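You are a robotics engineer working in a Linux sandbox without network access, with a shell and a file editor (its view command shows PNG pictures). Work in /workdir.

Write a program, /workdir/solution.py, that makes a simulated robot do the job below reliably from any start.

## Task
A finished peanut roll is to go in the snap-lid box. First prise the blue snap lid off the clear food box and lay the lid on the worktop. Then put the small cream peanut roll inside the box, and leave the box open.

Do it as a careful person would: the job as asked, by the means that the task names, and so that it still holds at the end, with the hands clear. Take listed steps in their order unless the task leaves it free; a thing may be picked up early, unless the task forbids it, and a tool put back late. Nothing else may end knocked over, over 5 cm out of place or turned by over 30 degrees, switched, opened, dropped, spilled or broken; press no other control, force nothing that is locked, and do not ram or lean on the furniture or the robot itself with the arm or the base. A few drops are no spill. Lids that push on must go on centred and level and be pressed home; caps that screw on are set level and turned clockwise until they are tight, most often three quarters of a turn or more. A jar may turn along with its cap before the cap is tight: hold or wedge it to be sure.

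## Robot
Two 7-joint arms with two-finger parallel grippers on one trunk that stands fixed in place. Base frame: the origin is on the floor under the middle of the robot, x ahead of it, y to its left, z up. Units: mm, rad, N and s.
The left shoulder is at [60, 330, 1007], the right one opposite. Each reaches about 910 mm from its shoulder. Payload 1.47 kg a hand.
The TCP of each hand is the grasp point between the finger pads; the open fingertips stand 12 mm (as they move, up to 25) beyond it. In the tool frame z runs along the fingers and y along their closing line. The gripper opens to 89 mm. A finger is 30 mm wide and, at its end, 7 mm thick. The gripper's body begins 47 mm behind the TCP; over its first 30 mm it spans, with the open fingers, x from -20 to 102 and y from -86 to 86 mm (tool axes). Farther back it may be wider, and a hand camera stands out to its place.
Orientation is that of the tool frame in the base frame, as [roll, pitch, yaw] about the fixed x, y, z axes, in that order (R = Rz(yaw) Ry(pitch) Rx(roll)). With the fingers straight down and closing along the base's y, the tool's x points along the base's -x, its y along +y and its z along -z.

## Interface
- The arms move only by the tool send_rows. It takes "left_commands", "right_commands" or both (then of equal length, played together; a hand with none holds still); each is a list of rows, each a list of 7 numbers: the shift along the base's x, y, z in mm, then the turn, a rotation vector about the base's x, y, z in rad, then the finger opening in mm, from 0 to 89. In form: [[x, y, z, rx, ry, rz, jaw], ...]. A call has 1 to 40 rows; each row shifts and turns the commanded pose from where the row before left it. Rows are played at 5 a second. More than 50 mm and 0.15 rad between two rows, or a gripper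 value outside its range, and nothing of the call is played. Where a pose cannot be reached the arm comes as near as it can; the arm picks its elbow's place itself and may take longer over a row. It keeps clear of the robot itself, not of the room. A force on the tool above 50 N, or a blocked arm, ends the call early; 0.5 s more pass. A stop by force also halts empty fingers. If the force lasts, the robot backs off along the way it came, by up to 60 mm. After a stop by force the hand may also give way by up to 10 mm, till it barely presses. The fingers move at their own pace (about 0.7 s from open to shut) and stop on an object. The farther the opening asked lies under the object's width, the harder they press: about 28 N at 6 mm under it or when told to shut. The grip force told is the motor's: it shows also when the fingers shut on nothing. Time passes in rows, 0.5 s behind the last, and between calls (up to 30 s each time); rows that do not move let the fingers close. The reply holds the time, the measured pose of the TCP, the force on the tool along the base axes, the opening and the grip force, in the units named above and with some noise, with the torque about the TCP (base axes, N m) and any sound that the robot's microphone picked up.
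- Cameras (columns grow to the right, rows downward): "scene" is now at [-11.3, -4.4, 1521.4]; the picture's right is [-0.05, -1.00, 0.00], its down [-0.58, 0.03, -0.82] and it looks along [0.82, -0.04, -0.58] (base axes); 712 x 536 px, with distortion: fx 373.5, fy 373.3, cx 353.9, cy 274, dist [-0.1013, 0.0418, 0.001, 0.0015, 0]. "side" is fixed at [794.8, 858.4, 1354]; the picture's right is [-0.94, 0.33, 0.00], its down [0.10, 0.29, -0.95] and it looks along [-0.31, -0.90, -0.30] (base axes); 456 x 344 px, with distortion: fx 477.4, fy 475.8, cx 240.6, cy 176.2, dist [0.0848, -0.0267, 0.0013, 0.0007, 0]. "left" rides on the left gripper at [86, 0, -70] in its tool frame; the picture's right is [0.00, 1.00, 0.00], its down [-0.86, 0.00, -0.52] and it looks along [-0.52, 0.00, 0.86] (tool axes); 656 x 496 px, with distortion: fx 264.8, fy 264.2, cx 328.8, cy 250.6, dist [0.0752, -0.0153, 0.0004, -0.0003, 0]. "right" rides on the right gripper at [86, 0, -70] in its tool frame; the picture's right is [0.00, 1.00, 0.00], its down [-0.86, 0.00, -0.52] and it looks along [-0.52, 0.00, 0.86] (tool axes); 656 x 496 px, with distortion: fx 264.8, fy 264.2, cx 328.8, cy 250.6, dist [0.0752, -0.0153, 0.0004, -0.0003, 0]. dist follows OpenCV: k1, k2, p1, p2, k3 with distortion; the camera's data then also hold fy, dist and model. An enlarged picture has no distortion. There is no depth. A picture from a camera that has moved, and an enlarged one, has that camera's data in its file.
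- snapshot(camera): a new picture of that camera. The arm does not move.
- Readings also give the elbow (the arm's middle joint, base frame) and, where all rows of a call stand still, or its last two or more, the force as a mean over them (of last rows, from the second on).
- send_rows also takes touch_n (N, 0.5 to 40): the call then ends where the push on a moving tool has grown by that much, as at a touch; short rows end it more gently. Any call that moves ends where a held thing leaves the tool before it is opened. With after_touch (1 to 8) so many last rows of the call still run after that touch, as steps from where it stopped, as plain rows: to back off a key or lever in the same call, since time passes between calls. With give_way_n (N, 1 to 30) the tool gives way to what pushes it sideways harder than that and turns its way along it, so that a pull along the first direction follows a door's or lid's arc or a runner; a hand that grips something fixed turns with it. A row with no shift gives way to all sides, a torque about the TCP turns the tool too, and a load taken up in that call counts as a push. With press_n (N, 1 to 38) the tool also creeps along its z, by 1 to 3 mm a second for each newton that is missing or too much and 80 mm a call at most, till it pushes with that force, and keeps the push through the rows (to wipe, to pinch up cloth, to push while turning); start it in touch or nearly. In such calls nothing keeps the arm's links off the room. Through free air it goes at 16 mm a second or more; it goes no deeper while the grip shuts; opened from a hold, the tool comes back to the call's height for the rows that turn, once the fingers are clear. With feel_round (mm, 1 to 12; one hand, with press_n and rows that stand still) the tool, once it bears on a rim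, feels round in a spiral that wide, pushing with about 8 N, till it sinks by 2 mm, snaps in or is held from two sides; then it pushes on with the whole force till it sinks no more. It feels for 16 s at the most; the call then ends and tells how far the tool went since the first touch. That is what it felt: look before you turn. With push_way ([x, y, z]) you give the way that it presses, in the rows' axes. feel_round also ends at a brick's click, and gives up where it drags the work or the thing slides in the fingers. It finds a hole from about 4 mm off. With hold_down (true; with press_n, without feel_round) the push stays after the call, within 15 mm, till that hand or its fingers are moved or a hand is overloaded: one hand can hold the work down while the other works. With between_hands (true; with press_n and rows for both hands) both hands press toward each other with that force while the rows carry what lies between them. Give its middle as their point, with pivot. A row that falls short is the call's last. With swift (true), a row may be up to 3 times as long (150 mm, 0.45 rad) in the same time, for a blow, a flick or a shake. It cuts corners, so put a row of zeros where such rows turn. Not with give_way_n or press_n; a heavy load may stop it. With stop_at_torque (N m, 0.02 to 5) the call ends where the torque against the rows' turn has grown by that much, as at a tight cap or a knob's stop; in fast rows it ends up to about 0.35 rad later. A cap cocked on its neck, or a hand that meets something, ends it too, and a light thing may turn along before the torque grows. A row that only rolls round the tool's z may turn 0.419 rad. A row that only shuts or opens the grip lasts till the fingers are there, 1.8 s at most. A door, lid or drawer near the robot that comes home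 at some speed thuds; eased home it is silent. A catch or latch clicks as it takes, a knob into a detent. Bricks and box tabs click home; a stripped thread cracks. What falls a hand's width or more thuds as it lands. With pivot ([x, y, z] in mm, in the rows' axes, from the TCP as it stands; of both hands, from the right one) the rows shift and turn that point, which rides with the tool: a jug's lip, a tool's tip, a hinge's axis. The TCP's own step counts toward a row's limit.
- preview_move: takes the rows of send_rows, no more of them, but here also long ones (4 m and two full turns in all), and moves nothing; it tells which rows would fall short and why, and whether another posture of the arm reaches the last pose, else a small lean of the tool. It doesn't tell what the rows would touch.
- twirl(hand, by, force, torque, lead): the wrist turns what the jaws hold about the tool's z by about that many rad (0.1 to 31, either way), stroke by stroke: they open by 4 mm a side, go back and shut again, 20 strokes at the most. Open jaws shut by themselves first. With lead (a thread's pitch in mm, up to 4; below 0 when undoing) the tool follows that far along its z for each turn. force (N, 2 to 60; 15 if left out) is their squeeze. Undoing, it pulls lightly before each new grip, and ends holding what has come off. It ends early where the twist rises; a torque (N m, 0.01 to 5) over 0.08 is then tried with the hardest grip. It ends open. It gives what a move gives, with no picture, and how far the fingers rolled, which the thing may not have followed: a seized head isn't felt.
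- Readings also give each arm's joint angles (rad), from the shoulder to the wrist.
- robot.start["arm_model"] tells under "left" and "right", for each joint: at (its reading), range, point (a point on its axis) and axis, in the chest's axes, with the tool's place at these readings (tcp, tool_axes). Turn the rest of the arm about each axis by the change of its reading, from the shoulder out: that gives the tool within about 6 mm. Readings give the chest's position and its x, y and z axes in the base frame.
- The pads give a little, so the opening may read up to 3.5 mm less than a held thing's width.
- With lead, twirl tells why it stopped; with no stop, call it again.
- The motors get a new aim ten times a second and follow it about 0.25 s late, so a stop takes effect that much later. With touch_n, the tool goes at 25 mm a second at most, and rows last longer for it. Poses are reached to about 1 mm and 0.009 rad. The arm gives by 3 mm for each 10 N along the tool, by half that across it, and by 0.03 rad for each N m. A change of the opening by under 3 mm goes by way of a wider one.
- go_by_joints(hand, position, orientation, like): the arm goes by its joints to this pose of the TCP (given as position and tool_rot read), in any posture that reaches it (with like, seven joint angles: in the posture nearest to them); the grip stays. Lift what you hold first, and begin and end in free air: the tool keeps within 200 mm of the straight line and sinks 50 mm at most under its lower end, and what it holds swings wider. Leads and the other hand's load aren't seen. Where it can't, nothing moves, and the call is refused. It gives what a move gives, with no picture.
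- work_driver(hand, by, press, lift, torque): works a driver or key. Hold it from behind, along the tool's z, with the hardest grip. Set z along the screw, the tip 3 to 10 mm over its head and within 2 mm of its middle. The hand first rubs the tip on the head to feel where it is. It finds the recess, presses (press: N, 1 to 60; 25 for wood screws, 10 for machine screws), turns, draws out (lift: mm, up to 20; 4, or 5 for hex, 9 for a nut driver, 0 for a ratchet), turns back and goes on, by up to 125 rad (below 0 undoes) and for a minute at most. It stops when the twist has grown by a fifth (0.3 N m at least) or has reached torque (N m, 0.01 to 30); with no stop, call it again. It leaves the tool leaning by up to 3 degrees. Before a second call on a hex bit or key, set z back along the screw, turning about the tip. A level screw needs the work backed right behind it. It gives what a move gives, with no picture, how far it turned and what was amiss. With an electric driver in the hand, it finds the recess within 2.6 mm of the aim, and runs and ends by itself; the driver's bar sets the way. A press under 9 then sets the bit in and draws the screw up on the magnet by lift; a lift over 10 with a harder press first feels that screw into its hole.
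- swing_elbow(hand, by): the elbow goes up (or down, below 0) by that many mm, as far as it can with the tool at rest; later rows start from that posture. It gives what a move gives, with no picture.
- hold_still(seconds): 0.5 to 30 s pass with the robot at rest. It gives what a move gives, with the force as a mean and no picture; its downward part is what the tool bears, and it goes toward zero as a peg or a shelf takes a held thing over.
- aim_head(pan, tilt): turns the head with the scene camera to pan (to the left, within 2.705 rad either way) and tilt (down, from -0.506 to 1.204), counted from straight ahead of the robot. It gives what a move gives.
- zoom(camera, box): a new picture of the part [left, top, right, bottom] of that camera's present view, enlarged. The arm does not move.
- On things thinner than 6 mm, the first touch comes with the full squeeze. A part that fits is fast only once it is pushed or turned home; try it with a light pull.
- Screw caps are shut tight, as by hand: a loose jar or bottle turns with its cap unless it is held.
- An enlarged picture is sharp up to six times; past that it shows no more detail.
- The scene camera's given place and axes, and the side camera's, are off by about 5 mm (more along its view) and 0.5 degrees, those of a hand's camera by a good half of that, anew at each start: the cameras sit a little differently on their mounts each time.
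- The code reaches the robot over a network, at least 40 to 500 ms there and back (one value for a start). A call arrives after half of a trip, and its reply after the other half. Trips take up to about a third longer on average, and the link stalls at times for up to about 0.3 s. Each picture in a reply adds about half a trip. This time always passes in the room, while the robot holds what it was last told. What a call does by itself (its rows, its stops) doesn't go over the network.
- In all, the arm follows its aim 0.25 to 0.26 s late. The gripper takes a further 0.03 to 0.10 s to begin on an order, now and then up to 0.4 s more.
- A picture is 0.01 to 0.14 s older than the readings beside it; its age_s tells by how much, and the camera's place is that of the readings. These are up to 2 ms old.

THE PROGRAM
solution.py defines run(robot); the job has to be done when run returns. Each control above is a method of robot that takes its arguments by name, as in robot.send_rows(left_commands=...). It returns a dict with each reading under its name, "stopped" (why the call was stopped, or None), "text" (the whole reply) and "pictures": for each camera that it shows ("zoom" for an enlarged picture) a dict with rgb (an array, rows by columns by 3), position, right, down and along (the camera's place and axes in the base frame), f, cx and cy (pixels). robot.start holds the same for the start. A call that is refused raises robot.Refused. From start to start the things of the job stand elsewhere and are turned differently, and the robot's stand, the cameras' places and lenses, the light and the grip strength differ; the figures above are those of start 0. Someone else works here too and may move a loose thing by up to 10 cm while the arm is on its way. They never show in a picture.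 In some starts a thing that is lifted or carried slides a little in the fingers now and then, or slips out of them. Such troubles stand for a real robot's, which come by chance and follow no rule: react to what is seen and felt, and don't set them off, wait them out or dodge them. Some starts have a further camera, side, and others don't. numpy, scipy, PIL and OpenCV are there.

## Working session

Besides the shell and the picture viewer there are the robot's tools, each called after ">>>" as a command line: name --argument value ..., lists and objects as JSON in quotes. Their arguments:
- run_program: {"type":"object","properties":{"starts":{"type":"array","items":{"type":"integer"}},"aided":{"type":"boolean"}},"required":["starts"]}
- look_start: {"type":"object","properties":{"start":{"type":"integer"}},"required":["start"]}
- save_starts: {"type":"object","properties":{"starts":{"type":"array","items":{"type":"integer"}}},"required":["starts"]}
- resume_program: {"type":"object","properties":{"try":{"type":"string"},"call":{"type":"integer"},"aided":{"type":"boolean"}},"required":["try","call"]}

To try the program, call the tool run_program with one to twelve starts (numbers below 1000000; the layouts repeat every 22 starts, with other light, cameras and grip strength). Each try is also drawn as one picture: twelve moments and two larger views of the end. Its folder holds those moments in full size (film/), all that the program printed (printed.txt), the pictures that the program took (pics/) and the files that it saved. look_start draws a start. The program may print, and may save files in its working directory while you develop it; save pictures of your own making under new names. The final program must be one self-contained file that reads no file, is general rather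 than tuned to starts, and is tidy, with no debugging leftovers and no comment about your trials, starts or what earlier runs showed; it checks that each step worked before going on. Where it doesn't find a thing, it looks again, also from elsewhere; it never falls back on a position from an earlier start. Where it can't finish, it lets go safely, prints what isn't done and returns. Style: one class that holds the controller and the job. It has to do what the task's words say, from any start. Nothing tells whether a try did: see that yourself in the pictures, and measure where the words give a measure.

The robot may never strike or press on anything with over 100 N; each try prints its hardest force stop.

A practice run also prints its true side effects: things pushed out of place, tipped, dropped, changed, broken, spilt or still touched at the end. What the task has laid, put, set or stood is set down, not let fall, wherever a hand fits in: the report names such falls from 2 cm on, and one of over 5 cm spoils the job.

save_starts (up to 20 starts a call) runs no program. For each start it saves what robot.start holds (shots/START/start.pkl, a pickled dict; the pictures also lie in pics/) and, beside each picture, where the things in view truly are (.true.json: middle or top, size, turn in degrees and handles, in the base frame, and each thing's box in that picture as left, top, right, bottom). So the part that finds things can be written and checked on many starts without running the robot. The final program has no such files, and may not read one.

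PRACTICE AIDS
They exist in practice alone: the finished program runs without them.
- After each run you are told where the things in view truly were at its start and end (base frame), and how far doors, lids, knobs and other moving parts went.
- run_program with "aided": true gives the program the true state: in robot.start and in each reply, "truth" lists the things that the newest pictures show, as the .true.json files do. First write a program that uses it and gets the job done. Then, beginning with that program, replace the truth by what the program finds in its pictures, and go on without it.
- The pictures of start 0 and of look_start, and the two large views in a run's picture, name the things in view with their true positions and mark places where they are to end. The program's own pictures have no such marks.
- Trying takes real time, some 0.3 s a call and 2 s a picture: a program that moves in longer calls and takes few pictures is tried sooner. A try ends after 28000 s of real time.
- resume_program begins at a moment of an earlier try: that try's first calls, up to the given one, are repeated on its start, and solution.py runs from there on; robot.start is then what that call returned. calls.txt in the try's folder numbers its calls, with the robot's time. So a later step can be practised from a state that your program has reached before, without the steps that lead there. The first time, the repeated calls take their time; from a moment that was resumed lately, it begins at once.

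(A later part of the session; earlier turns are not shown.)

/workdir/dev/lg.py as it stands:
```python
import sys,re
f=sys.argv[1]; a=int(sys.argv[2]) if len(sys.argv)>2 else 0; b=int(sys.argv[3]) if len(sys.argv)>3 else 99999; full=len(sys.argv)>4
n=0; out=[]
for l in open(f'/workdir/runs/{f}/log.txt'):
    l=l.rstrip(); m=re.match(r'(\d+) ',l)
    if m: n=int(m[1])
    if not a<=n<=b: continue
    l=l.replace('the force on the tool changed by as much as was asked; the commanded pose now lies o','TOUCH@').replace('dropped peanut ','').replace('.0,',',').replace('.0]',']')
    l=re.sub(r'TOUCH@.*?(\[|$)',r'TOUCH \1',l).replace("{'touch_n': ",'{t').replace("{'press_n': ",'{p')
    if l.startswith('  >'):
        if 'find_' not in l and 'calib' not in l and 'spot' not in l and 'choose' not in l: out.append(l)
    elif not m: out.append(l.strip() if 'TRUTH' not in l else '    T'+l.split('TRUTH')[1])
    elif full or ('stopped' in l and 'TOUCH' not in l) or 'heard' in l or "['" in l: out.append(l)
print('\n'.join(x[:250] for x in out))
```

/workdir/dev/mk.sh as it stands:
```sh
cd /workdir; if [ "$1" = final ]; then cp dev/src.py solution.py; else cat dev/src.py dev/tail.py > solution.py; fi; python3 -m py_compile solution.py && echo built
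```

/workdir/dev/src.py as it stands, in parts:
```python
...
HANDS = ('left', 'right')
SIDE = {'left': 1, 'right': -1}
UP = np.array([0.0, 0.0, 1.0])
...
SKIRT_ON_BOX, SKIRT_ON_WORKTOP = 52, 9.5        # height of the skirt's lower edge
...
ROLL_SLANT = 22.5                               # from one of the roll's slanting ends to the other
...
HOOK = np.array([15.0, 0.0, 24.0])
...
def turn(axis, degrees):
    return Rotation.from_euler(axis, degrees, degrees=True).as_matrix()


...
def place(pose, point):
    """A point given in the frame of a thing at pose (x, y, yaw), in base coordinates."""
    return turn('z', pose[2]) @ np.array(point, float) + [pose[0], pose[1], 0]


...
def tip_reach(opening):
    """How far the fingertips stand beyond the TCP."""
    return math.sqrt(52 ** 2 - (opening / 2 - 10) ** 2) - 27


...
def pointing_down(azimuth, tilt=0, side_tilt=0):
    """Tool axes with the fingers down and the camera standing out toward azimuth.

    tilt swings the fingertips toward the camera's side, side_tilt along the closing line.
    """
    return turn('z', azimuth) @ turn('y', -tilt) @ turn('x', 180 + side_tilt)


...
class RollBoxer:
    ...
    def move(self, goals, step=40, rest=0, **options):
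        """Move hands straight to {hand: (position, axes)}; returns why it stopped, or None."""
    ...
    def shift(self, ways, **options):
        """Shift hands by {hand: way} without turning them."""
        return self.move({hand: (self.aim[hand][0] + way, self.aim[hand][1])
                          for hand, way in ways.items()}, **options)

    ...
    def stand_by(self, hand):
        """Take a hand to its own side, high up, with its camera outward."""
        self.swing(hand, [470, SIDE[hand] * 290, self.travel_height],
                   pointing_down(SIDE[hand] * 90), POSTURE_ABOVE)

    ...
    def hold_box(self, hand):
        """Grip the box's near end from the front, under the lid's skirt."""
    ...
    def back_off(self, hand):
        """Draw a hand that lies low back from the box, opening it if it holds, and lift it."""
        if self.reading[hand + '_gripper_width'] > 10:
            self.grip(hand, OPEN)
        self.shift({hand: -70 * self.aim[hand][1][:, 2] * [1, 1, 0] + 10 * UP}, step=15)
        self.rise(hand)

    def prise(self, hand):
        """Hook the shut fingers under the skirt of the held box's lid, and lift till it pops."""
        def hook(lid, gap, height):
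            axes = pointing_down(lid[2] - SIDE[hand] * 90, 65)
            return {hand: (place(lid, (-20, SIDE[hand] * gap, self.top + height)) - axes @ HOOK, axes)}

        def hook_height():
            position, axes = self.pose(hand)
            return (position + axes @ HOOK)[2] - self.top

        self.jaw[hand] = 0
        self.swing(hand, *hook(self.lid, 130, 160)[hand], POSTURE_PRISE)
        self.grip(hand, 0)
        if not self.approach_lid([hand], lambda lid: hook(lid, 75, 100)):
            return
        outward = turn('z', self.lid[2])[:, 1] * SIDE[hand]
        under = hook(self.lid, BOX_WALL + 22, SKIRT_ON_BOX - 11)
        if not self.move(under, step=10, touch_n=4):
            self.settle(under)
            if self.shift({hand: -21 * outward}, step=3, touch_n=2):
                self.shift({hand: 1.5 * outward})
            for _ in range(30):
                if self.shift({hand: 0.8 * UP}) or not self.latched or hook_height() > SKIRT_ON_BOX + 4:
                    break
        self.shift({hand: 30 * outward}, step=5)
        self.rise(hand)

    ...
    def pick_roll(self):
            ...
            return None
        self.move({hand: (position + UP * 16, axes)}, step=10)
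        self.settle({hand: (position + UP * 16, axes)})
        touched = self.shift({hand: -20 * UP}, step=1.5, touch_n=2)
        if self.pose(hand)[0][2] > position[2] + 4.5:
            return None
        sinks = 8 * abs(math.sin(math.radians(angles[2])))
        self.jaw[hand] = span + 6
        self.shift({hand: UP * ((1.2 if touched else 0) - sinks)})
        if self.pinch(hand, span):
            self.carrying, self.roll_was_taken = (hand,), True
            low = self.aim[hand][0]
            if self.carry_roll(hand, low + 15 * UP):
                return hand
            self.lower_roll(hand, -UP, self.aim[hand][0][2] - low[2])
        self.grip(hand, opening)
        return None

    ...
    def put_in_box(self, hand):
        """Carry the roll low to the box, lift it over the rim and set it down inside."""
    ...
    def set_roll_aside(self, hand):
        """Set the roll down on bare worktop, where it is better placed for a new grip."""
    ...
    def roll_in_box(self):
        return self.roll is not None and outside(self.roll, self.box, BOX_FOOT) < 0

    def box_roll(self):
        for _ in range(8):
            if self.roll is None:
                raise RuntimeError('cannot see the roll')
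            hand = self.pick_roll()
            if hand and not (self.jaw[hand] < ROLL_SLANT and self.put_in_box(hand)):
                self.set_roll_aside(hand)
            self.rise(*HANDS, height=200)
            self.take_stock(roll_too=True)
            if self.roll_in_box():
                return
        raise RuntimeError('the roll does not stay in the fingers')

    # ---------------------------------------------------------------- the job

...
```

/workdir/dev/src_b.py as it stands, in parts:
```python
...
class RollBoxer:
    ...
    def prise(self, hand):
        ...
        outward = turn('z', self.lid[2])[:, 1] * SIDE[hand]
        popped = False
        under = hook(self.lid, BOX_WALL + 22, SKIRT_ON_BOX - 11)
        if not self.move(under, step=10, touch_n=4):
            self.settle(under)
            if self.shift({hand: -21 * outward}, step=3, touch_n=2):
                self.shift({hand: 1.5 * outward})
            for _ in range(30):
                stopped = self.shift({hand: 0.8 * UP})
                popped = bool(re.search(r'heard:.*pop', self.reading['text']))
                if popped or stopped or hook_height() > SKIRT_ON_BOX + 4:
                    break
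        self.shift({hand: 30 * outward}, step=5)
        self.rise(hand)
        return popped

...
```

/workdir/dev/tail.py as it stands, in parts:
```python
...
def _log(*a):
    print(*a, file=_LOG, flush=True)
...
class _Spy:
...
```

View /workdir/runs/026_start2010/film.png

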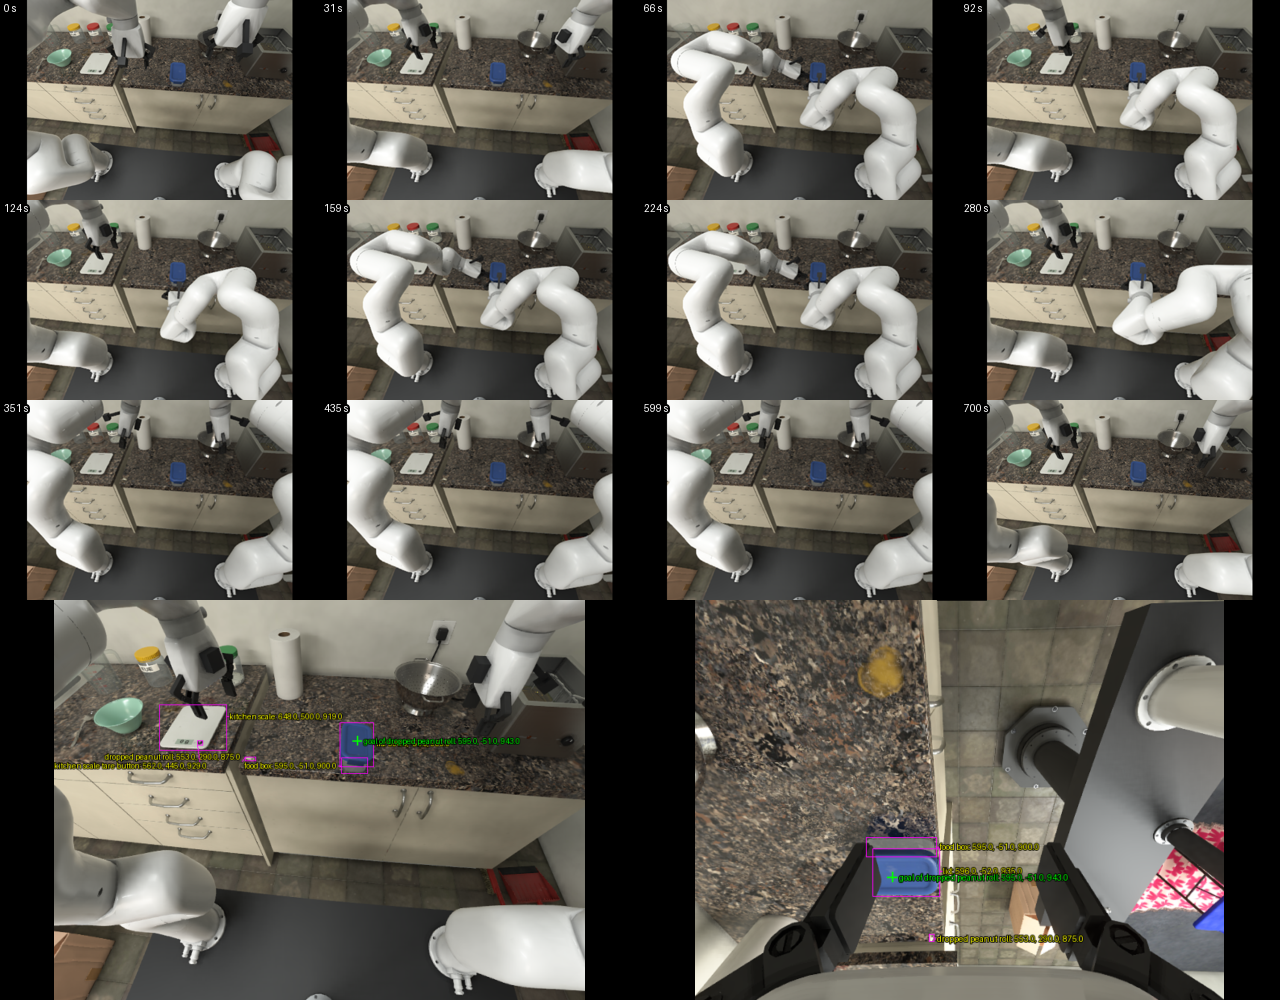

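```bash
cd /workdir; python3 dev/lg.py 026_start2019 88 222 1 | cut -c1-190 | grep -v "pale_sp\|fit \|edge\|measure_roll$"
```

```text
88 send 149.8 l [507.8, 34.1, 976.3] F[-0.6, 0.4, -0.7] w50.7/0.1 {t4}
< measure_roll [508, 34.7, 5]
91 send 153.0 l [507.5, 34.8, 940.3] F[0.1, -0.6, -1.3] w50.7/0.0 {t4}
< measure_roll [508.2, 34.4, 5]
94 send 155.2 l [507.9, 33.8, 911.2] F[-0.2, 0.1, -0.2] w50.7/0.2
95 send 156.2 l [508.6, 34.4, 912] F[0.4, -0.5, 0.8] w50.7/0.1
96 send 159.9 l [509, 35.1, 894.4] F[0, 0.8, 0.3] w50.7/0.0 {t2} stopped in row 14 (left hand): TOUCH 
97 send 161.2 l [509, 34.9, 895.8] F[1, -0.1, 1.6] w40.8/0.2
  > pinch
98 send 163.4 l [509, 34.9, 895.8] F[-0.25, 0.12, 0.95] w40.8/0.4
99 send 165.0 l [509.1, 34.9, 896.3] F[-0.55, 0.34, 2.52] w34.4/0.3
100 send 166.5 l [509.2, 34.9, 896.2] F[0.2, -0.15, 1.49] w35.3/0.0
101 send 168.1 l [509.2, 35.1, 896.6] F[-0.8, 0.41, 2.6] w31.7/0.3
102 send 170.1 l [508.7, 35, 896.2] F[0.03, 0.16, 2.33] w34.4/0.1
103 send 171.7 l [508.9, 34.9, 896.5] F[-0.21, 0.18, 2.93] w29.9/1.0
104 send 173.1 l [508.9, 34.9, 896.4] F[-0.43, 0.42, 2.69] w31.3/1.2
105 send 174.8 l [508.9, 34.9, 896.6] F[-0.48, 0.41, 2.98] w27.6/0.6
106 send 176.7 l [509.1, 35, 896.5] F[-0.1, 0.04, 3.02] w30.4/0.9
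107 send 178.4 l [508.9, 34.8, 896.7] F[-0.69, 0.23, 3.46] w24.4/0.9
108 send 179.8 l [509.1, 34.8, 896.6] F[0.25, 0.05, 3.06] w27.4/0.1
109 send 181.5 l [509, 34.7, 896.7] F[-0.21, 0.23, 3.06] w23.4/0.8
110 send 182.9 l [508.6, 35.1, 896.7] F[-0.27, 0.01, 3.15] w26.3/0.8
111 send 184.6 l [508.3, 35.1, 896.9] F[-0.49, 0.16, 3.3] w21.2/2.5
< pinch True
112 send 185.6 l [508.5, 35, 910.9] F[-0.4, 0.1, -0.6] w20.7/2.3
< pick_roll left
  > put_in_box
113 send 186.7 l [508.6, 34.9, 911.2] F[0.19, -0.14, -0.48] w20.7/2.1
114 send 188.5 l [508.9, 35, 978.2] F[0.5, 0.1, -0.1] w20.7/2.2
115 send 190.1 l [511.9, 12.2, 976.2] F[-0.9, -1.1, -0.8] w23.9/0.0  stopped in row 3 (left hand): the held thing left the tool; the commanded pose is now the measured one
116 hold 191.3
117 hold 192.4
118 hold 193.6
119 hold 194.7
120 hold 195.8
< put_in_box False
  > set_roll_aside
121 send 197.9 l [522.1, 86.4, 976.5] F[-0.1, -0.4, -0.7] w21.1/0.0
122 send 201.2 l [522.1, 87.1, 912.7] F[0.1, -0.2, -1] w21.1/0.1 {t3}
123 send 203.4 l [521.3, 86.9, 900.2] F[0.2, 0.3, 0.5] w21.1/0.1 {t2}
124 send 205.0 l [521.3, 86.8, 900.1] F[-0.19, 0.1, 0.01] w30.5/0.0
125 send 207.3 l [521.4, 86.4, 977] F[0.2, 0.2, 0.7] w30.5/0.0
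< set_roll_aside None
126 send 208.5 l [521.4, 87.4, 1071.7] F[0.4, -0.1, -0.4] w30.1/0.0 r [469.1, -329.1, 1133.4] F[0.5, -0.3, -0.2] w88.8/0.0
127 send 210.6 l [500.5, 302.8, 1135.2] F[0.1, 0.5, 1.2] w88.8/0.1 r [499.3, -298.6, 1133.3] F[-0.1, -0.3, 0] w88.8/0.1
130 send 212.8 l [561.1, 231.2, 1134.5] F[0.7, -0.5, -0.2] w88.8/0.0 r [560.2, -227.6, 1134.5] F[0, 0.1, -0.8] w88.8/0.0
133 send 215.3 l [520.1, 123.4, 1136.9] F[0.3, -0.2, 0.1] w88.8/0.1 r [519.5, -118.5, 1134.1] F[0.2, -0.1, 0] w88.8/0.0
< find_lid [587.1, -275.9, -1, 10.5]
< find_box [528.9, -46.8, 0]
136 send 221.5 l [470.9, 329.2, 1132.6] F[-0.1, 0.4, 0.7] w88.8/0.0
137 send 223.3 r [498.3, -10.2, 1133.3] F[-0.4, 0.9, -0.2] w88.8/0.1
< measure_roll None
140 send 226.6 r [469.3, -329.1, 1132.1] F[-0.2, 0.4, 0.3] w88.8/0.0
141 send 229.4 l [481.1, 1.3, 1133.2] F[0.2, 0.8, -0.2] w88.8/0.0
< measure_roll [514.2, 36.8, 0]
< find_roll [514.2, 36.8, 0]
  > pick_roll
< choose_grasp (np.float64(68.60765933029592), 'left', 35.3839357485096, (72, -8, 0))
144 send 233.2 r [468.9, -329.3, 1131.5] F[-0.02, 0.15, -0.12] w88.8/0.1
145 send 235.1 l [515.2, 36.3, 1065.3] F[-0.5, -1.1, -0.2] w50.4/0.0
146 send 239.5 l [514.7, 36.5, 975.1] F[0.6, 0.3, 0.4] w50.4/0.1 {t4}
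< measure_roll [514.8, 38, 0]
149 send 242.7 l [515.2, 37.5, 939.8] F[1, 0, 0.1] w50.4/0.0 {t4}
< measure_roll [515.2, 37.6, 4]
152 send 245.0 l [516.4, 36.8, 910.4] F[0.1, -0.2, 0.5] w50.4/0.0
153 send 246.0 l [515.6, 38.8, 912] F[0.1, 0.7, 0.7] w50.4/0.0
154 send 249.5 l [515.6, 38.3, 894.5] F[-0.3, 1.4, 1.6] w50.4/0.1 {t2} stopped in row 14 (left hand): TOUCH 
155 send 250.4 l [515.2, 38, 896] F[-0.8, -0.2, 1.2] w40.8/0.1
  > pinch
156 send 251.8 l [515.4, 38, 896.3] F[-0.04, 0.16, 0.68] w38.2/0.1
157 send 253.5 l [515.5, 37.8, 896.6] F[-0.28, 0.4, 2.4] w34.6/1.8
< pinch True
158 send 254.5 l [515.8, 38.4, 911.2] F[0.8, 0.4, -0.1] w34.0/1.7
< pick_roll left
  > set_roll_aside
159 send 256.4 l [518.5, 84.6, 909.7] F[-0.5, 0.1, 0.1] w34.0/1.8
160 send 258.7 l [519.8, 85.2, 898.9] F[0, -0.7, -0.4] w34.0/1.3 {t2}
161 send 260.3 l [519.9, 85.2, 899.1] F[0.07, 0.24, 0] w42.1/0.0
162 send 261.4 l [519.2, 85.3, 910.7] F[-0.6, 0, 0.6] w42.1/0.1
< set_roll_aside None
163 send 263.0 l [519.9, 86.8, 1073.7] F[1.1, 0.2, -0.6] w42.1/0.1 r [469.2, -328.9, 1131.5] F[0.7, -0.4, -0.2] w88.8/0.0
164 send 265.3 l [500.1, 299.9, 1136] F[0.6, -1.3, -0.1] w88.8/0.2 r [498.8, -298.5, 1131.3] F[0.1, 0, -0.3] w88.8/0.1
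167 send 267.4 l [559.9, 228.6, 1134.4] F[0.1, 0.4, -0.1] w88.8/0.1 r [559.3, -228.9, 1130.7] F[0.4, 0, 0.2] w88.8/0.0
170 send 270.0 l [519.2, 121.2, 1136.1] F[-0.2, 0.2, 0.9] w88.8/0.0 r [519, -118.6, 1131.4] F[0.1, 0.4, -0.4] w88.8/0.0
< find_lid [586.9, -276, -0.5, 10.5]
< find_box [528.9, -46.3, -0.5]
173 send 275.9 l [468.7, 329.8, 1134.6] F[-0.7, -0.3, 0.4] w88.8/0.0
174 send 277.7 r [496.8, -10.5, 1131.6] F[-0.5, -0.2, -0.3] w88.8/0.0
< measure_roll None
177 send 281.0 r [469.3, -328.9, 1130.4] F[0, 0.5, -0.1] w88.8/0.0
178 send 283.5 l [483.9, 49.2, 1134.9] F[1.4, 0.8, -0.6] w88.8/0.0
< measure_roll [522.2, 82, 0]
< find_roll [522.2, 82, 0]
  > pick_roll
< choose_grasp (np.float64(-0.6864925045478926), 'left', 12, (0, 0, 0))
181 send 286.7 r [469.7, -329.8, 1134.7] F[0.3, -0.5, -0.2] w88.8/0.0
182 send 290.3 l [522, 82.5, 1068.4] F[-0.1, 1.1, -0.4] w27.4/0.1
183 send 294.8 l [521.8, 82.7, 978.1] F[-0.7, 0.2, 0.1] w27.4/0.0 {t4}
< measure_roll [521.6, 82.8, 0]
186 send 297.8 l [520.5, 83, 942.7] F[0.2, -0.6, 0.9] w27.4/0.1 {t4}
< measure_roll [520.4, 82.8, 0]
189 send 300.0 l [519.3, 82.4, 913.3] F[-0.5, 0, -0.2] w27.4/0.1
190 send 303.7 l [519.6, 82.5, 895] F[-0.2, 0.6, 0.4] w27.4/0.2 {t2} stopped in row 14 (left hand): TOUCH 
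191 send 305.1 l [519.6, 82.5, 896.3] F[0.6, 0.1, 0.2] w17.5/0.0
  > pinch
192 send 306.5 l [519.6, 82.5, 896.3] F[-0.14, -0.07, 0.1] w14.9/0.1
193 send 308.1 l [519.6, 82.5, 896.3] F[0.02, 0.22, -0.04] w11.3/0.3
194 hold 309.3
195 hold 310.4
< pinch True
196 send 311.5 l [519.2, 82.4, 911.7] F[0.3, 0.3, -0.1] w11.3/0.6
< pick_roll left
  > put_in_box
197 send 312.5 l [519.2, 75.7, 910.8] F[0.6, -0.6, 0.4] w11.3/0.6
198 send 314.4 l [518.8, 77.3, 975.6] F[0.2, -0.3, -0.1] w11.3/0.3
199 hold 315.5
200 send 319.5 l [527.9, -46, 976.8] F[0.3, -1.2, 0.3] w11.3/1.1
< find_box [528.4, -47.8, -1]
203 send 323.4 l [528.5, -45.5, 914.3] F[0.2, -0.1, 0.8] w11.3/0.9 {t3}
204 send 325.6 l [528.7, -45.6, 901.5] F[-0.1, 0.7, -0.7] w11.3/0.5 {t2}
205 send 327.3 l [528.7, -45.7, 901.6] F[0.03, 0.02, 0.2] w19.0/0.0
206 send 329.5 l [527.7, -44.3, 977.9] F[0.5, -0.3, 0.1] w19.0/0.1
< put_in_box True
207 send 330.9 l [527.3, -45.1, 1071.5] F[0, 0.2, 0] w19.0/0.1 r [470, -329.7, 1134.5] F[-0.3, 0.2, 0] w88.8/0.1
208 send 333.8 l [499.5, 143.7, 1102.7] F[0.1, -0.1, 0] w88.6/0.0
209 send 337.8 l [470.3, 333.6, 1133.7] F[0.4, 0.2, -0.1] w88.6/0.1
210 send 339.4 l [499.8, 302.4, 1133.6] F[0.1, -0.1, 0.2] w88.6/0.0 r [499.5, -300, 1134.8] F[0.4, -1.1, -0.3] w88.8/0.0
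213 send 341.6 l [560.2, 232.1, 1133.6] F[0.3, -1, -0.1] w88.6/0.0 r [560.8, -229.2, 1133.8] F[-0.1, -0.3, -0.3] w88.8/0.1
216 send 344.2 l [519.1, 121.4, 1134.8] F[-0.5, 0.4, 0.1] w88.6/0.1 r [520, -120.1, 1134] F[-0.5, -0.8, 1.4] w88.8/0.1
< find_lid [586.9, -275.7, -0.5, 10.5]
< find_box [528.9, -46.8, -0.5]
219 send 350.8 l [468.6, 333, 1133.4] F[-0.2, -0.5, 0.1] w88.6/0.1
220 send 352.8 r [499.3, -13.2, 1133.9] F[-0.3, 0.4, 0] w88.8/0.2
< measure_roll [528.1, -44.8, -90]
< find_roll [528.1, -44.8, -90]
```

```bash
cd /workdir; python3 - <<'E'
s=open('dev/src.py').read()
def rep(a,b):
    global s
    assert s.count(a)==1,(s.count(a),a)
    s=s.replace(a,b)
rep('''        """Hook the shut fingers under the skirt of the held box's lid, and lift till it pops."""
''','''        """Hook the shut fingers under the skirt of the held box's lid, and lift it loose.

        It is loose when it pops or, as that isn't always heard, when the hook is well past its seat.
        """
''')
rep('''                if self.shift({hand: 0.8 * UP}) or not self.latched or hook_height() > SKIRT_ON_BOX + 4:
                    break
''','''                stopped = self.shift({hand: 0.8 * UP})
                self.latched = self.latched and hook_height() < SKIRT_ON_BOX + 3
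                if stopped or not self.latched:
                    break
''')
rep('''        self.shift({hand: UP * ((1.2 if touched else 0) - sinks)})
''','''        grows = tip_reach(ROLL_SLANT) - tip_reach(opening)
        self.shift({hand: UP * ((1.2 if touched else 0) + grows - sinks)})
''')
rep('''            if hand and not (self.jaw[hand] < ROLL_SLANT and self.put_in_box(hand)):
                self.set_roll_aside(hand)
''','''            set_down = hand and self.jaw[hand] < ROLL_SLANT and self.put_in_box(hand)
            if hand and not set_down:
                self.set_roll_aside(hand)
''')
rep('''            if self.roll_in_box():
                return
''','''            if self.roll_in_box():
                if not set_down:
                    print('The roll slipped from the fingers into the box; it was not set down.')
                return
''')
open('dev/src.py','w').write(s)
E
sh dev/mk.sh; for d in runs/02[3-6]_*; do python3 - $d <<'E'
import sys,re
L=open(sys.argv[1]+'/log.txt').read().split('\n')
top=[float(l.split()[1]) for l in L if l.startswith('   top')][0]
p=[l for l in L if 'heard: pop' in l]
print(round(float(re.search(r'\[\S+ \S+ (\S+)\]',p[0])[1])-top,1) if p else None,end=' ')
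E
done; python3 -c "
import sys; sys.path.insert(0,'/workdir/dev')
from src import *
print((pointing_down(-90,65)@HOOK))"
```

```text
built
47.5 46.6 47.0 48.2 46.8 47.6 45.6 45.3 45.9 46.7 47.2 45.6 46.8 45.2 45.0 47.8 47.7 46.9 47.0 45.1 46.4 45.6 48.7 44.5 47.5 46.6 47.1 48.8 46.9 47.7 47.2 48.0 45.1 47.4 47.9 47.7 46.0 48.2 48.3 46.2 47.1 46.0 None 47.7 46.9 48.0 44.9 44.4 [ 3.29822736e-15 -2.80906608e+01  3.45177852e+00]
```

```bash
cd /workdir; cat > dev/inj.py <<'E'


# ---- practice: staged troubles
class _Staged(RollBoxer):
    mode, used = None, False
    def once(self, name):
        if self.mode[0] == name and not self.used:
            self.used = True
            _log('  STAGED', self.mode)
            return True
    def loosen_lid(self):
        if self.once('boxbelief'):
            self.lid[:3] += self.mode[1]
        if self.once('fake_loose'):
            self.latched = False
            return
        if self.once('shove'):
            dx, dy, dyaw = self.mode[1]
            self.lid[3] = SKIRT_ON_BOX
            self.move({hand: ([470, SIDE[hand] * 290, self.travel_height], self.aim[hand][1]) for hand in HANDS})
            if self.hold_box('right'):
                p, a = self.aim['right']; c = place(self.lid, (0, 0, 0)); R = turn('z', dyaw)
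                self.shift({'right': 6 * UP})
                self.move({'right': (R @ (p - c) + c + [dx, dy, 6], R @ a)}, step=15)
                self.shift({'right': -6 * UP}, step=2)
            self.back_off('right'); self.stand_by('right')
            return
        super().loosen_lid()
    def carry_lid(self):
        if self.once('lidbelief'):
            self.lid[:3] += self.mode[1]
        super().carry_lid()
    def pick_roll(self):
        if self.once('rollbelief'):
            self.roll[:3] += self.mode[1]
        return super().pick_roll()
    def put_in_box(self, hand):
        if self.once('putbelief'):
            self.box[:3] += self.mode[1]
        return super().put_in_box(hand)
def run(robot):
    b = _Staged(_Spy(robot))
    t = {x['name']: x['centre'] for x in robot.start['truth']}
    key = tuple(int(v) for v in t['lid'][:2])
    b.mode = _MODES[key]
    b.run()
E
cat > /tmp/modes.py <<'E'
_MODES={(600,-177):('boxbelief',(30,85,0)), (600,-51):('fake_loose',), (650,47):('shove',(-20,95,0)), (600,-113):('shove',(20,-70,25)),
(600,-85):('shove',(70,50,-25)), (600,-171):('rollbelief',(-50,-70,0)), (600,-178):('putbelief',(0,70,0)), (594,0):('lidbelief',(-30,-80,0)),
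(592,-50):('boxbelief',(-80,-40,0)), (600,-134):('putbelief',(-60,-40,0)), (650,-134):('shove',(90,-30,0)), (600,-82):('rollbelief',(20,25,0))}
E
cat dev/src.py dev/tail.py dev/inj.py /tmp/modes.py > solution.py; python3 -m py_compile solution.py
```

```text
(no output)
```

>>> run_program --starts '[0,1,2,3,4,5,6,7,8,9,12,14]' --aided true

```text
start 0: the program crashed; ended at 0 s after 0 calls; force stops 0; side effects: none; picture: runs/027_start0/film.png
truly, at the start (base frame, mm): food box middle [600.0, -177.0, 900.0], turned 0.0 degrees; frying cupboard worktop top [758.0, -280.0, 870.0], turned -90.0 degrees; dropped peanut roll middle [511.0, 70.0, 875.0], turned 111.0 degrees; lid middle [600.0, -177.0, 929.0], turned 0.0 degrees; kitchen scale tare button middle [512.0, 445.0, 929.0], slid to -0.0 (shut 0.0, open 2.0)
truly, at the end (base frame, mm): food box middle [600.0, -177.0, 900.0], turned 0.0 degrees; frying cupboard worktop top [758.0, -280.0, 870.0], turned -90.0 degrees; dropped peanut roll middle [511.0, 70.0, 875.0], turned 111.0 degrees; lid middle [600.0, -177.0, 929.0], turned 0.0 degrees; kitchen scale tare button middle [512.0, 445.0, 929.0], slid to -0.0 (shut 0.0, open 2.0)
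truly, parts that move: kitchen scale tare button slides from 0 (shut) to 2 (open) mm: -0 at the start, -0 to -0 on the way, -0 at the end
Traceback (most recent call last):
  File "solution.py", line 1199, in run
    t = {x['name']: x['centre'] for x in robot.start['truth']}
                    ~^^^^^^^^^^
KeyError: 'centre'

start 1: the program crashed; ended at 0 s after 0 calls; force stops 0; side effects: none; picture: runs/027_start1/film.png
truly, at the start (base frame, mm): food box middle [600.0, -51.0, 900.0], turned 0.0 degrees; frying cupboard worktop top [758.0, -230.0, 870.0], turned -90.0 degrees; dropped peanut roll middle [625.0, 198.0, 875.0], turned 150.0 degrees; lid middle [600.0, -51.0, 929.0], turned 0.0 degrees; kitchen scale tare button middle [512.0, 495.0, 929.0], slid to -0.0 (shut 0.0, open 2.0)
truly, at the end (base frame, mm): food box middle [600.0, -51.0, 900.0], turned 0.0 degrees; frying cupboard worktop top [758.0, -230.0, 870.0], turned -90.0 degrees; dropped peanut roll middle [625.0, 198.0, 875.0], turned 150.0 degrees; lid middle [600.0, -51.0, 929.0], turned 0.0 degrees; kitchen scale tare button middle [512.0, 495.0, 929.0], slid to -0.0 (shut 0.0, open 2.0)
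truly, parts that move: kitchen scale tare button slides from 0 (shut) to 2 (open) mm: -0 at the start, -0 to -0 on the way, -0 at the end
Traceback (most recent call last):
  File "solution.py", line 1199, in run
    t = {x['name']: x['centre'] for x in robot.start['truth']}
                    ~^^^^^^^^^^
KeyError: 'centre'

start 2: the program crashed; ended at 0 s after 0 calls; force stops 0; side effects: none; picture: runs/027_start2/film.png
truly, at the start (base frame, mm): food box middle [650.0, 47.0, 900.0], turned 0.0 degrees; frying cupboard worktop top [808.0, -230.0, 870.0], turned -90.0 degrees; dropped peanut roll middle [702.0, 324.0, 875.0], turned 2.0 degrees; lid middle [650.0, 47.0, 929.0], turned 0.0 degrees; kitchen scale tare button middle [562.0, 495.0, 929.0], slid to -0.0 (shut 0.0, open 2.0)
truly, at the end (base frame, mm): food box middle [650.0, 47.0, 900.0], turned 0.0 degrees; frying cupboard worktop top [808.0, -230.0, 870.0], turned -90.0 degrees; dropped peanut roll middle [702.0, 324.0, 875.0], turned 2.0 degrees; lid middle [650.0, 47.0, 929.0], turned 0.0 degrees; kitchen scale tare button middle [562.0, 495.0, 929.0], slid to -0.0 (shut 0.0, open 2.0)
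truly, parts that move: kitchen scale tare button slides from 0 (shut) to 2 (open) mm: -0 at the start, -0 to -0 on the way, -0 at the end
Traceback (most recent call last):
  File "solution.py", line 1199, in run
    t = {x['name']: x['centre'] for x in robot.start['truth']}
                    ~^^^^^^^^^^
KeyError: 'centre'

start 3: the program crashed; ended at 0 s after 0 calls; force stops 0; side effects: none; picture: runs/027_start3/film.png
truly, at the start (base frame, mm): food box middle [600.0, -113.0, 900.0], turned 0.0 degrees; frying cupboard worktop top [758.0, -230.0, 870.0], turned -90.0 degrees; dropped peanut roll middle [506.0, 199.0, 875.0], turned -82.0 degrees; lid middle [600.0, -113.0, 929.0], turned 0.0 degrees
truly, at the end (base frame, mm): food box middle [600.0, -113.0, 900.0], turned 0.0 degrees; frying cupboard worktop top [758.0, -230.0, 870.0], turned -90.0 degrees; dropped peanut roll middle [506.0, 199.0, 875.0], turned -82.0 degrees; lid middle [600.0, -113.0, 929.0], turned 0.0 degrees
Traceback (most recent call last):
  File "solution.py", line 1199, in run
    t = {x['name']: x['centre'] for x in robot.start['truth']}
                    ~^^^^^^^^^^
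KeyError: 'centre'

start 4: the program crashed; ended at 0 s after 0 calls; force stops 0; side effects: none; picture: runs/027_start4/film.png
truly, at the start (base frame, mm): food box middle [600.0, -85.0, 900.0], turned 0.0 degrees; frying cupboard worktop top [758.0, -280.0, 870.0], turned -90.0 degrees; dropped peanut roll middle [658.0, 183.0, 875.0], turned -89.0 degrees; lid middle [600.0, -85.0, 929.0], turned 0.0 degrees; kitchen scale tare button middle [512.0, 445.0, 929.0], slid to -0.0 (shut 0.0, open 2.0)
truly, at the end (base frame, mm): food box middle [600.0, -85.0, 900.0], turned 0.0 degrees; frying cupboard worktop top [758.0, -280.0, 870.0], turned -90.0 degrees; dropped peanut roll middle [658.0, 183.0, 875.0], turned -89.0 degrees; lid middle [600.0, -85.0, 929.0], turned 0.0 degrees; kitchen scale tare button middle [512.0, 445.0, 929.0], slid to -0.0 (shut 0.0, open 2.0)
truly, parts that move: kitchen scale tare button slides from 0 (shut) to 2 (open) mm: -0 at the start, -0 to -0 on the way, -0 at the end
Traceback (most recent call last):
  File "solution.py", line 1199, in run
    t = {x['name']: x['centre'] for x in robot.start['truth']}
                    ~^^^^^^^^^^
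KeyError: 'centre'

start 5: the program crashed; ended at 0 s after 0 calls; force stops 0; side effects: none; picture: runs/027_start5/film.png
truly, at the start (base frame, mm): food box middle [600.0, -171.0, 900.0], turned 0.0 degrees; frying cupboard worktop top [758.0, -330.0, 870.0], turned -90.0 degrees; dropped peanut roll middle [657.0, 137.0, 875.0], turned -65.0 degrees; lid middle [600.0, -171.0, 929.0], turned 0.0 degrees; kitchen scale tare button middle [512.0, 395.0, 929.0], slid to -0.0 (shut 0.0, open 2.0)
truly, at the end (base frame, mm): food box middle [600.0, -171.0, 900.0], turned 0.0 degrees; frying cupboard worktop top [758.0, -330.0, 870.0], turned -90.0 degrees; dropped peanut roll middle [657.0, 137.0, 875.0], turned -65.0 degrees; lid middle [600.0, -171.0, 929.0], turned 0.0 degrees; kitchen scale tare button middle [512.0, 395.0, 929.0], slid to -0.0 (shut 0.0, open 2.0)
truly, parts that move: kitchen scale tare button slides from 0 (shut) to 2 (open) mm: -0 at the start, -0 to -0 on the way, -0 at the end
Traceback (most recent call last):
  File "solution.py", line 1199, in run
    t = {x['name']: x['centre'] for x in robot.start['truth']}
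                    ~^^^^^^^^^^
KeyError: 'centre'

start 6: the program crashed; ended at 0 s after 0 calls; force stops 0; side effects: none; picture: runs/027_start6/film.png
truly, at the start (base frame, mm): food box middle [600.0, -178.0, 900.0], turned 0.0 degrees; frying cupboard worktop top [758.0, -230.0, 870.0], turned -90.0 degrees; dropped peanut roll middle [602.0, -3.0, 875.0], turned 55.0 degrees; lid middle [600.0, -178.0, 929.0], turned 0.0 degrees
truly, at the end (base frame, mm): food box middle [600.0, -178.0, 900.0], turned 0.0 degrees; frying cupboard worktop top [758.0, -230.0, 870.0], turned -90.0 degrees; dropped peanut roll middle [602.0, -3.0, 875.0], turned 55.0 degrees; lid middle [600.0, -178.0, 929.0], turned 0.0 degrees
Traceback (most recent call last):
  File "solution.py", line 1199, in run
    t = {x['name']: x['centre'] for x in robot.start['truth']}
                    ~^^^^^^^^^^
KeyError: 'centre'

start 7: the program crashed; ended at 0 s after 0 calls; force stops 0; side effects: none; picture: runs/027_start7/film.png
truly, at the start (base frame, mm): food box middle [594.0, 0.0, 900.0], turned 0.0 degrees; frying cupboard worktop top [808.0, -230.0, 870.0], turned -90.0 degrees; dropped peanut roll middle [594.0, 327.0, 875.0], turned 104.0 degrees; lid middle [594.0, 0.0, 929.0], turned 0.0 degrees; kitchen scale tare button middle [562.0, 495.0, 929.0], slid to -0.0 (shut 0.0, open 2.0)
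truly, at the end (base frame, mm): food box middle [594.0, 0.0, 900.0], turned 0.0 degrees; frying cupboard worktop top [808.0, -230.0, 870.0], turned -90.0 degrees; dropped peanut roll middle [594.0, 327.0, 875.0], turned 104.0 degrees; lid middle [594.0, 0.0, 929.0], turned 0.0 degrees; kitchen scale tare button middle [562.0, 495.0, 929.0], slid to -0.0 (shut 0.0, open 2.0)
truly, parts that move: kitchen scale tare button slides from 0 (shut) to 2 (open) mm: -0 at the start, -0 to -0 on the way, -0 at the end
Traceback (most recent call last):
  File "solution.py", line 1199, in run
    t = {x['name']: x['centre'] for x in robot.start['truth']}
                    ~^^^^^^^^^^
KeyError: 'centre'

start 8: the program crashed; ended at 0 s after 0 calls; force stops 0; side effects: none; picture: runs/027_start8/film.png
truly, at the start (base frame, mm): food box middle [592.0, -50.0, 900.0], turned 0.0 degrees; frying cupboard worktop top [808.0, -280.0, 870.0], turned -90.0 degrees; dropped peanut roll middle [553.0, 290.0, 875.0], turned -99.0 degrees; lid middle [592.0, -50.0, 929.0], turned 0.0 degrees; kitchen scale tare button middle [562.0, 445.0, 929.0], slid to -0.0 (shut 0.0, open 2.0)
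truly, at the end (base frame, mm): food box middle [592.0, -50.0, 900.0], turned 0.0 degrees; frying cupboard worktop top [808.0, -280.0, 870.0], turned -90.0 degrees; dropped peanut roll middle [553.0, 290.0, 875.0], turned -99.0 degrees; lid middle [592.0, -50.0, 929.0], turned 0.0 degrees; kitchen scale tare button middle [562.0, 445.0, 929.0], slid to -0.0 (shut 0.0, open 2.0)
truly, parts that move: kitchen scale tare button slides from 0 (shut) to 2 (open) mm: -0 at the start, -0 to -0 on the way, -0 at the end
Traceback (most recent call last):
  File "solution.py", line 1199, in run
    t = {x['name']: x['centre'] for x in robot.start['truth']}
                    ~^^^^^^^^^^
KeyError: 'centre'

start 9: the program crashed; ended at 0 s after 0 calls; force stops 0; side effects: none; picture: runs/027_start9/film.png
truly, at the start (base frame, mm): food box middle [600.0, -134.0, 900.0], turned 0.0 degrees; frying cupboard worktop top [758.0, -230.0, 870.0], turned -90.0 degrees; dropped peanut roll middle [546.0, 146.0, 875.0], turned -54.0 degrees; lid middle [600.0, -134.0, 929.0], turned 0.0 degrees
truly, at the end (base frame, mm): food box middle [600.0, -134.0, 900.0], turned 0.0 degrees; frying cupboard worktop top [758.0, -230.0, 870.0], turned -90.0 degrees; dropped peanut roll middle [546.0, 146.0, 875.0], turned -54.0 degrees; lid middle [600.0, -134.0, 929.0], turned 0.0 degrees
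Traceback (most recent call last):
  File "solution.py", line 1199, in run
    t = {x['name']: x['centre'] for x in robot.start['truth']}
                    ~^^^^^^^^^^
KeyError: 'centre'

start 12: the program crashed; ended at 0 s after 0 calls; force stops 0; side effects: none; picture: runs/027_start12/film.png
truly, at the start (base frame, mm): food box middle [650.0, -134.0, 900.0], turned 0.0 degrees; frying cupboard worktop top [808.0, -230.0, 870.0], turned -90.0 degrees; dropped peanut roll middle [591.0, 41.0, 875.0], turned 58.0 degrees; lid middle [650.0, -134.0, 929.0], turned 0.0 degrees
truly, at the end (base frame, mm): food box middle [650.0, -134.0, 900.0], turned 0.0 degrees; frying cupboard worktop top [808.0, -230.0, 870.0], turned -90.0 degrees; dropped peanut roll middle [591.0, 41.0, 875.0], turned 58.0 degrees; lid middle [650.0, -134.0, 929.0], turned 0.0 degrees
Traceback (most recent call last):
  File "solution.py", line 1199, in run
    t = {x['name']: x['centre'] for x in robot.start['truth']}
                    ~^^^^^^^^^^
KeyError: 'centre'

start 14: the program crashed; ended at 0 s after 0 calls; force stops 0; side effects: none; picture: runs/027_start14/film.png
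truly, at the start (base frame, mm): food box middle [600.0, -82.0, 900.0], turned 0.0 degrees; frying cupboard worktop top [758.0, -230.0, 870.0], turned -90.0 degrees; dropped peanut roll middle [649.0, 153.0, 875.0], turned 21.0 degrees; lid middle [600.0, -82.0, 929.0], turned 0.0 degrees; kitchen scale tare button middle [512.0, 495.0, 929.0], slid to -0.0 (shut 0.0, open 2.0)
truly, at the end (base frame, mm): food box middle [600.0, -82.0, 900.0], turned 0.0 degrees; frying cupboard worktop top [758.0, -230.0, 870.0], turned -90.0 degrees; dropped peanut roll middle [649.0, 153.0, 875.0], turned 21.0 degrees; lid middle [600.0, -82.0, 929.0], turned 0.0 degrees; kitchen scale tare button middle [512.0, 495.0, 929.0], slid to -0.0 (shut 0.0, open 2.0)
truly, parts that move: kitchen scale tare button slides from 0 (shut) to 2 (open) mm: -0 at the start, -0 to -0 on the way, -0 at the end
Traceback (most recent call last):
  File "solution.py", line 1199, in run
    t = {x['name']: x['centre'] for x in robot.start['truth']}
                    ~^^^^^^^^^^
KeyError: 'centre'
```

```bash
cd /workdir; sed -i "s/t = {x\['name'\]: x\['centre'\] for/t = {x['name']: x.get('centre') for/" dev/inj.py; cat dev/src.py dev/tail.py dev/inj.py /tmp/modes.py > solution.py; python3 -m py_compile solution.py; grep -n "x.get" solution.py
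```

```text
1199:    t = {x['name']: x.get('centre') for x in robot.start['truth']}
```

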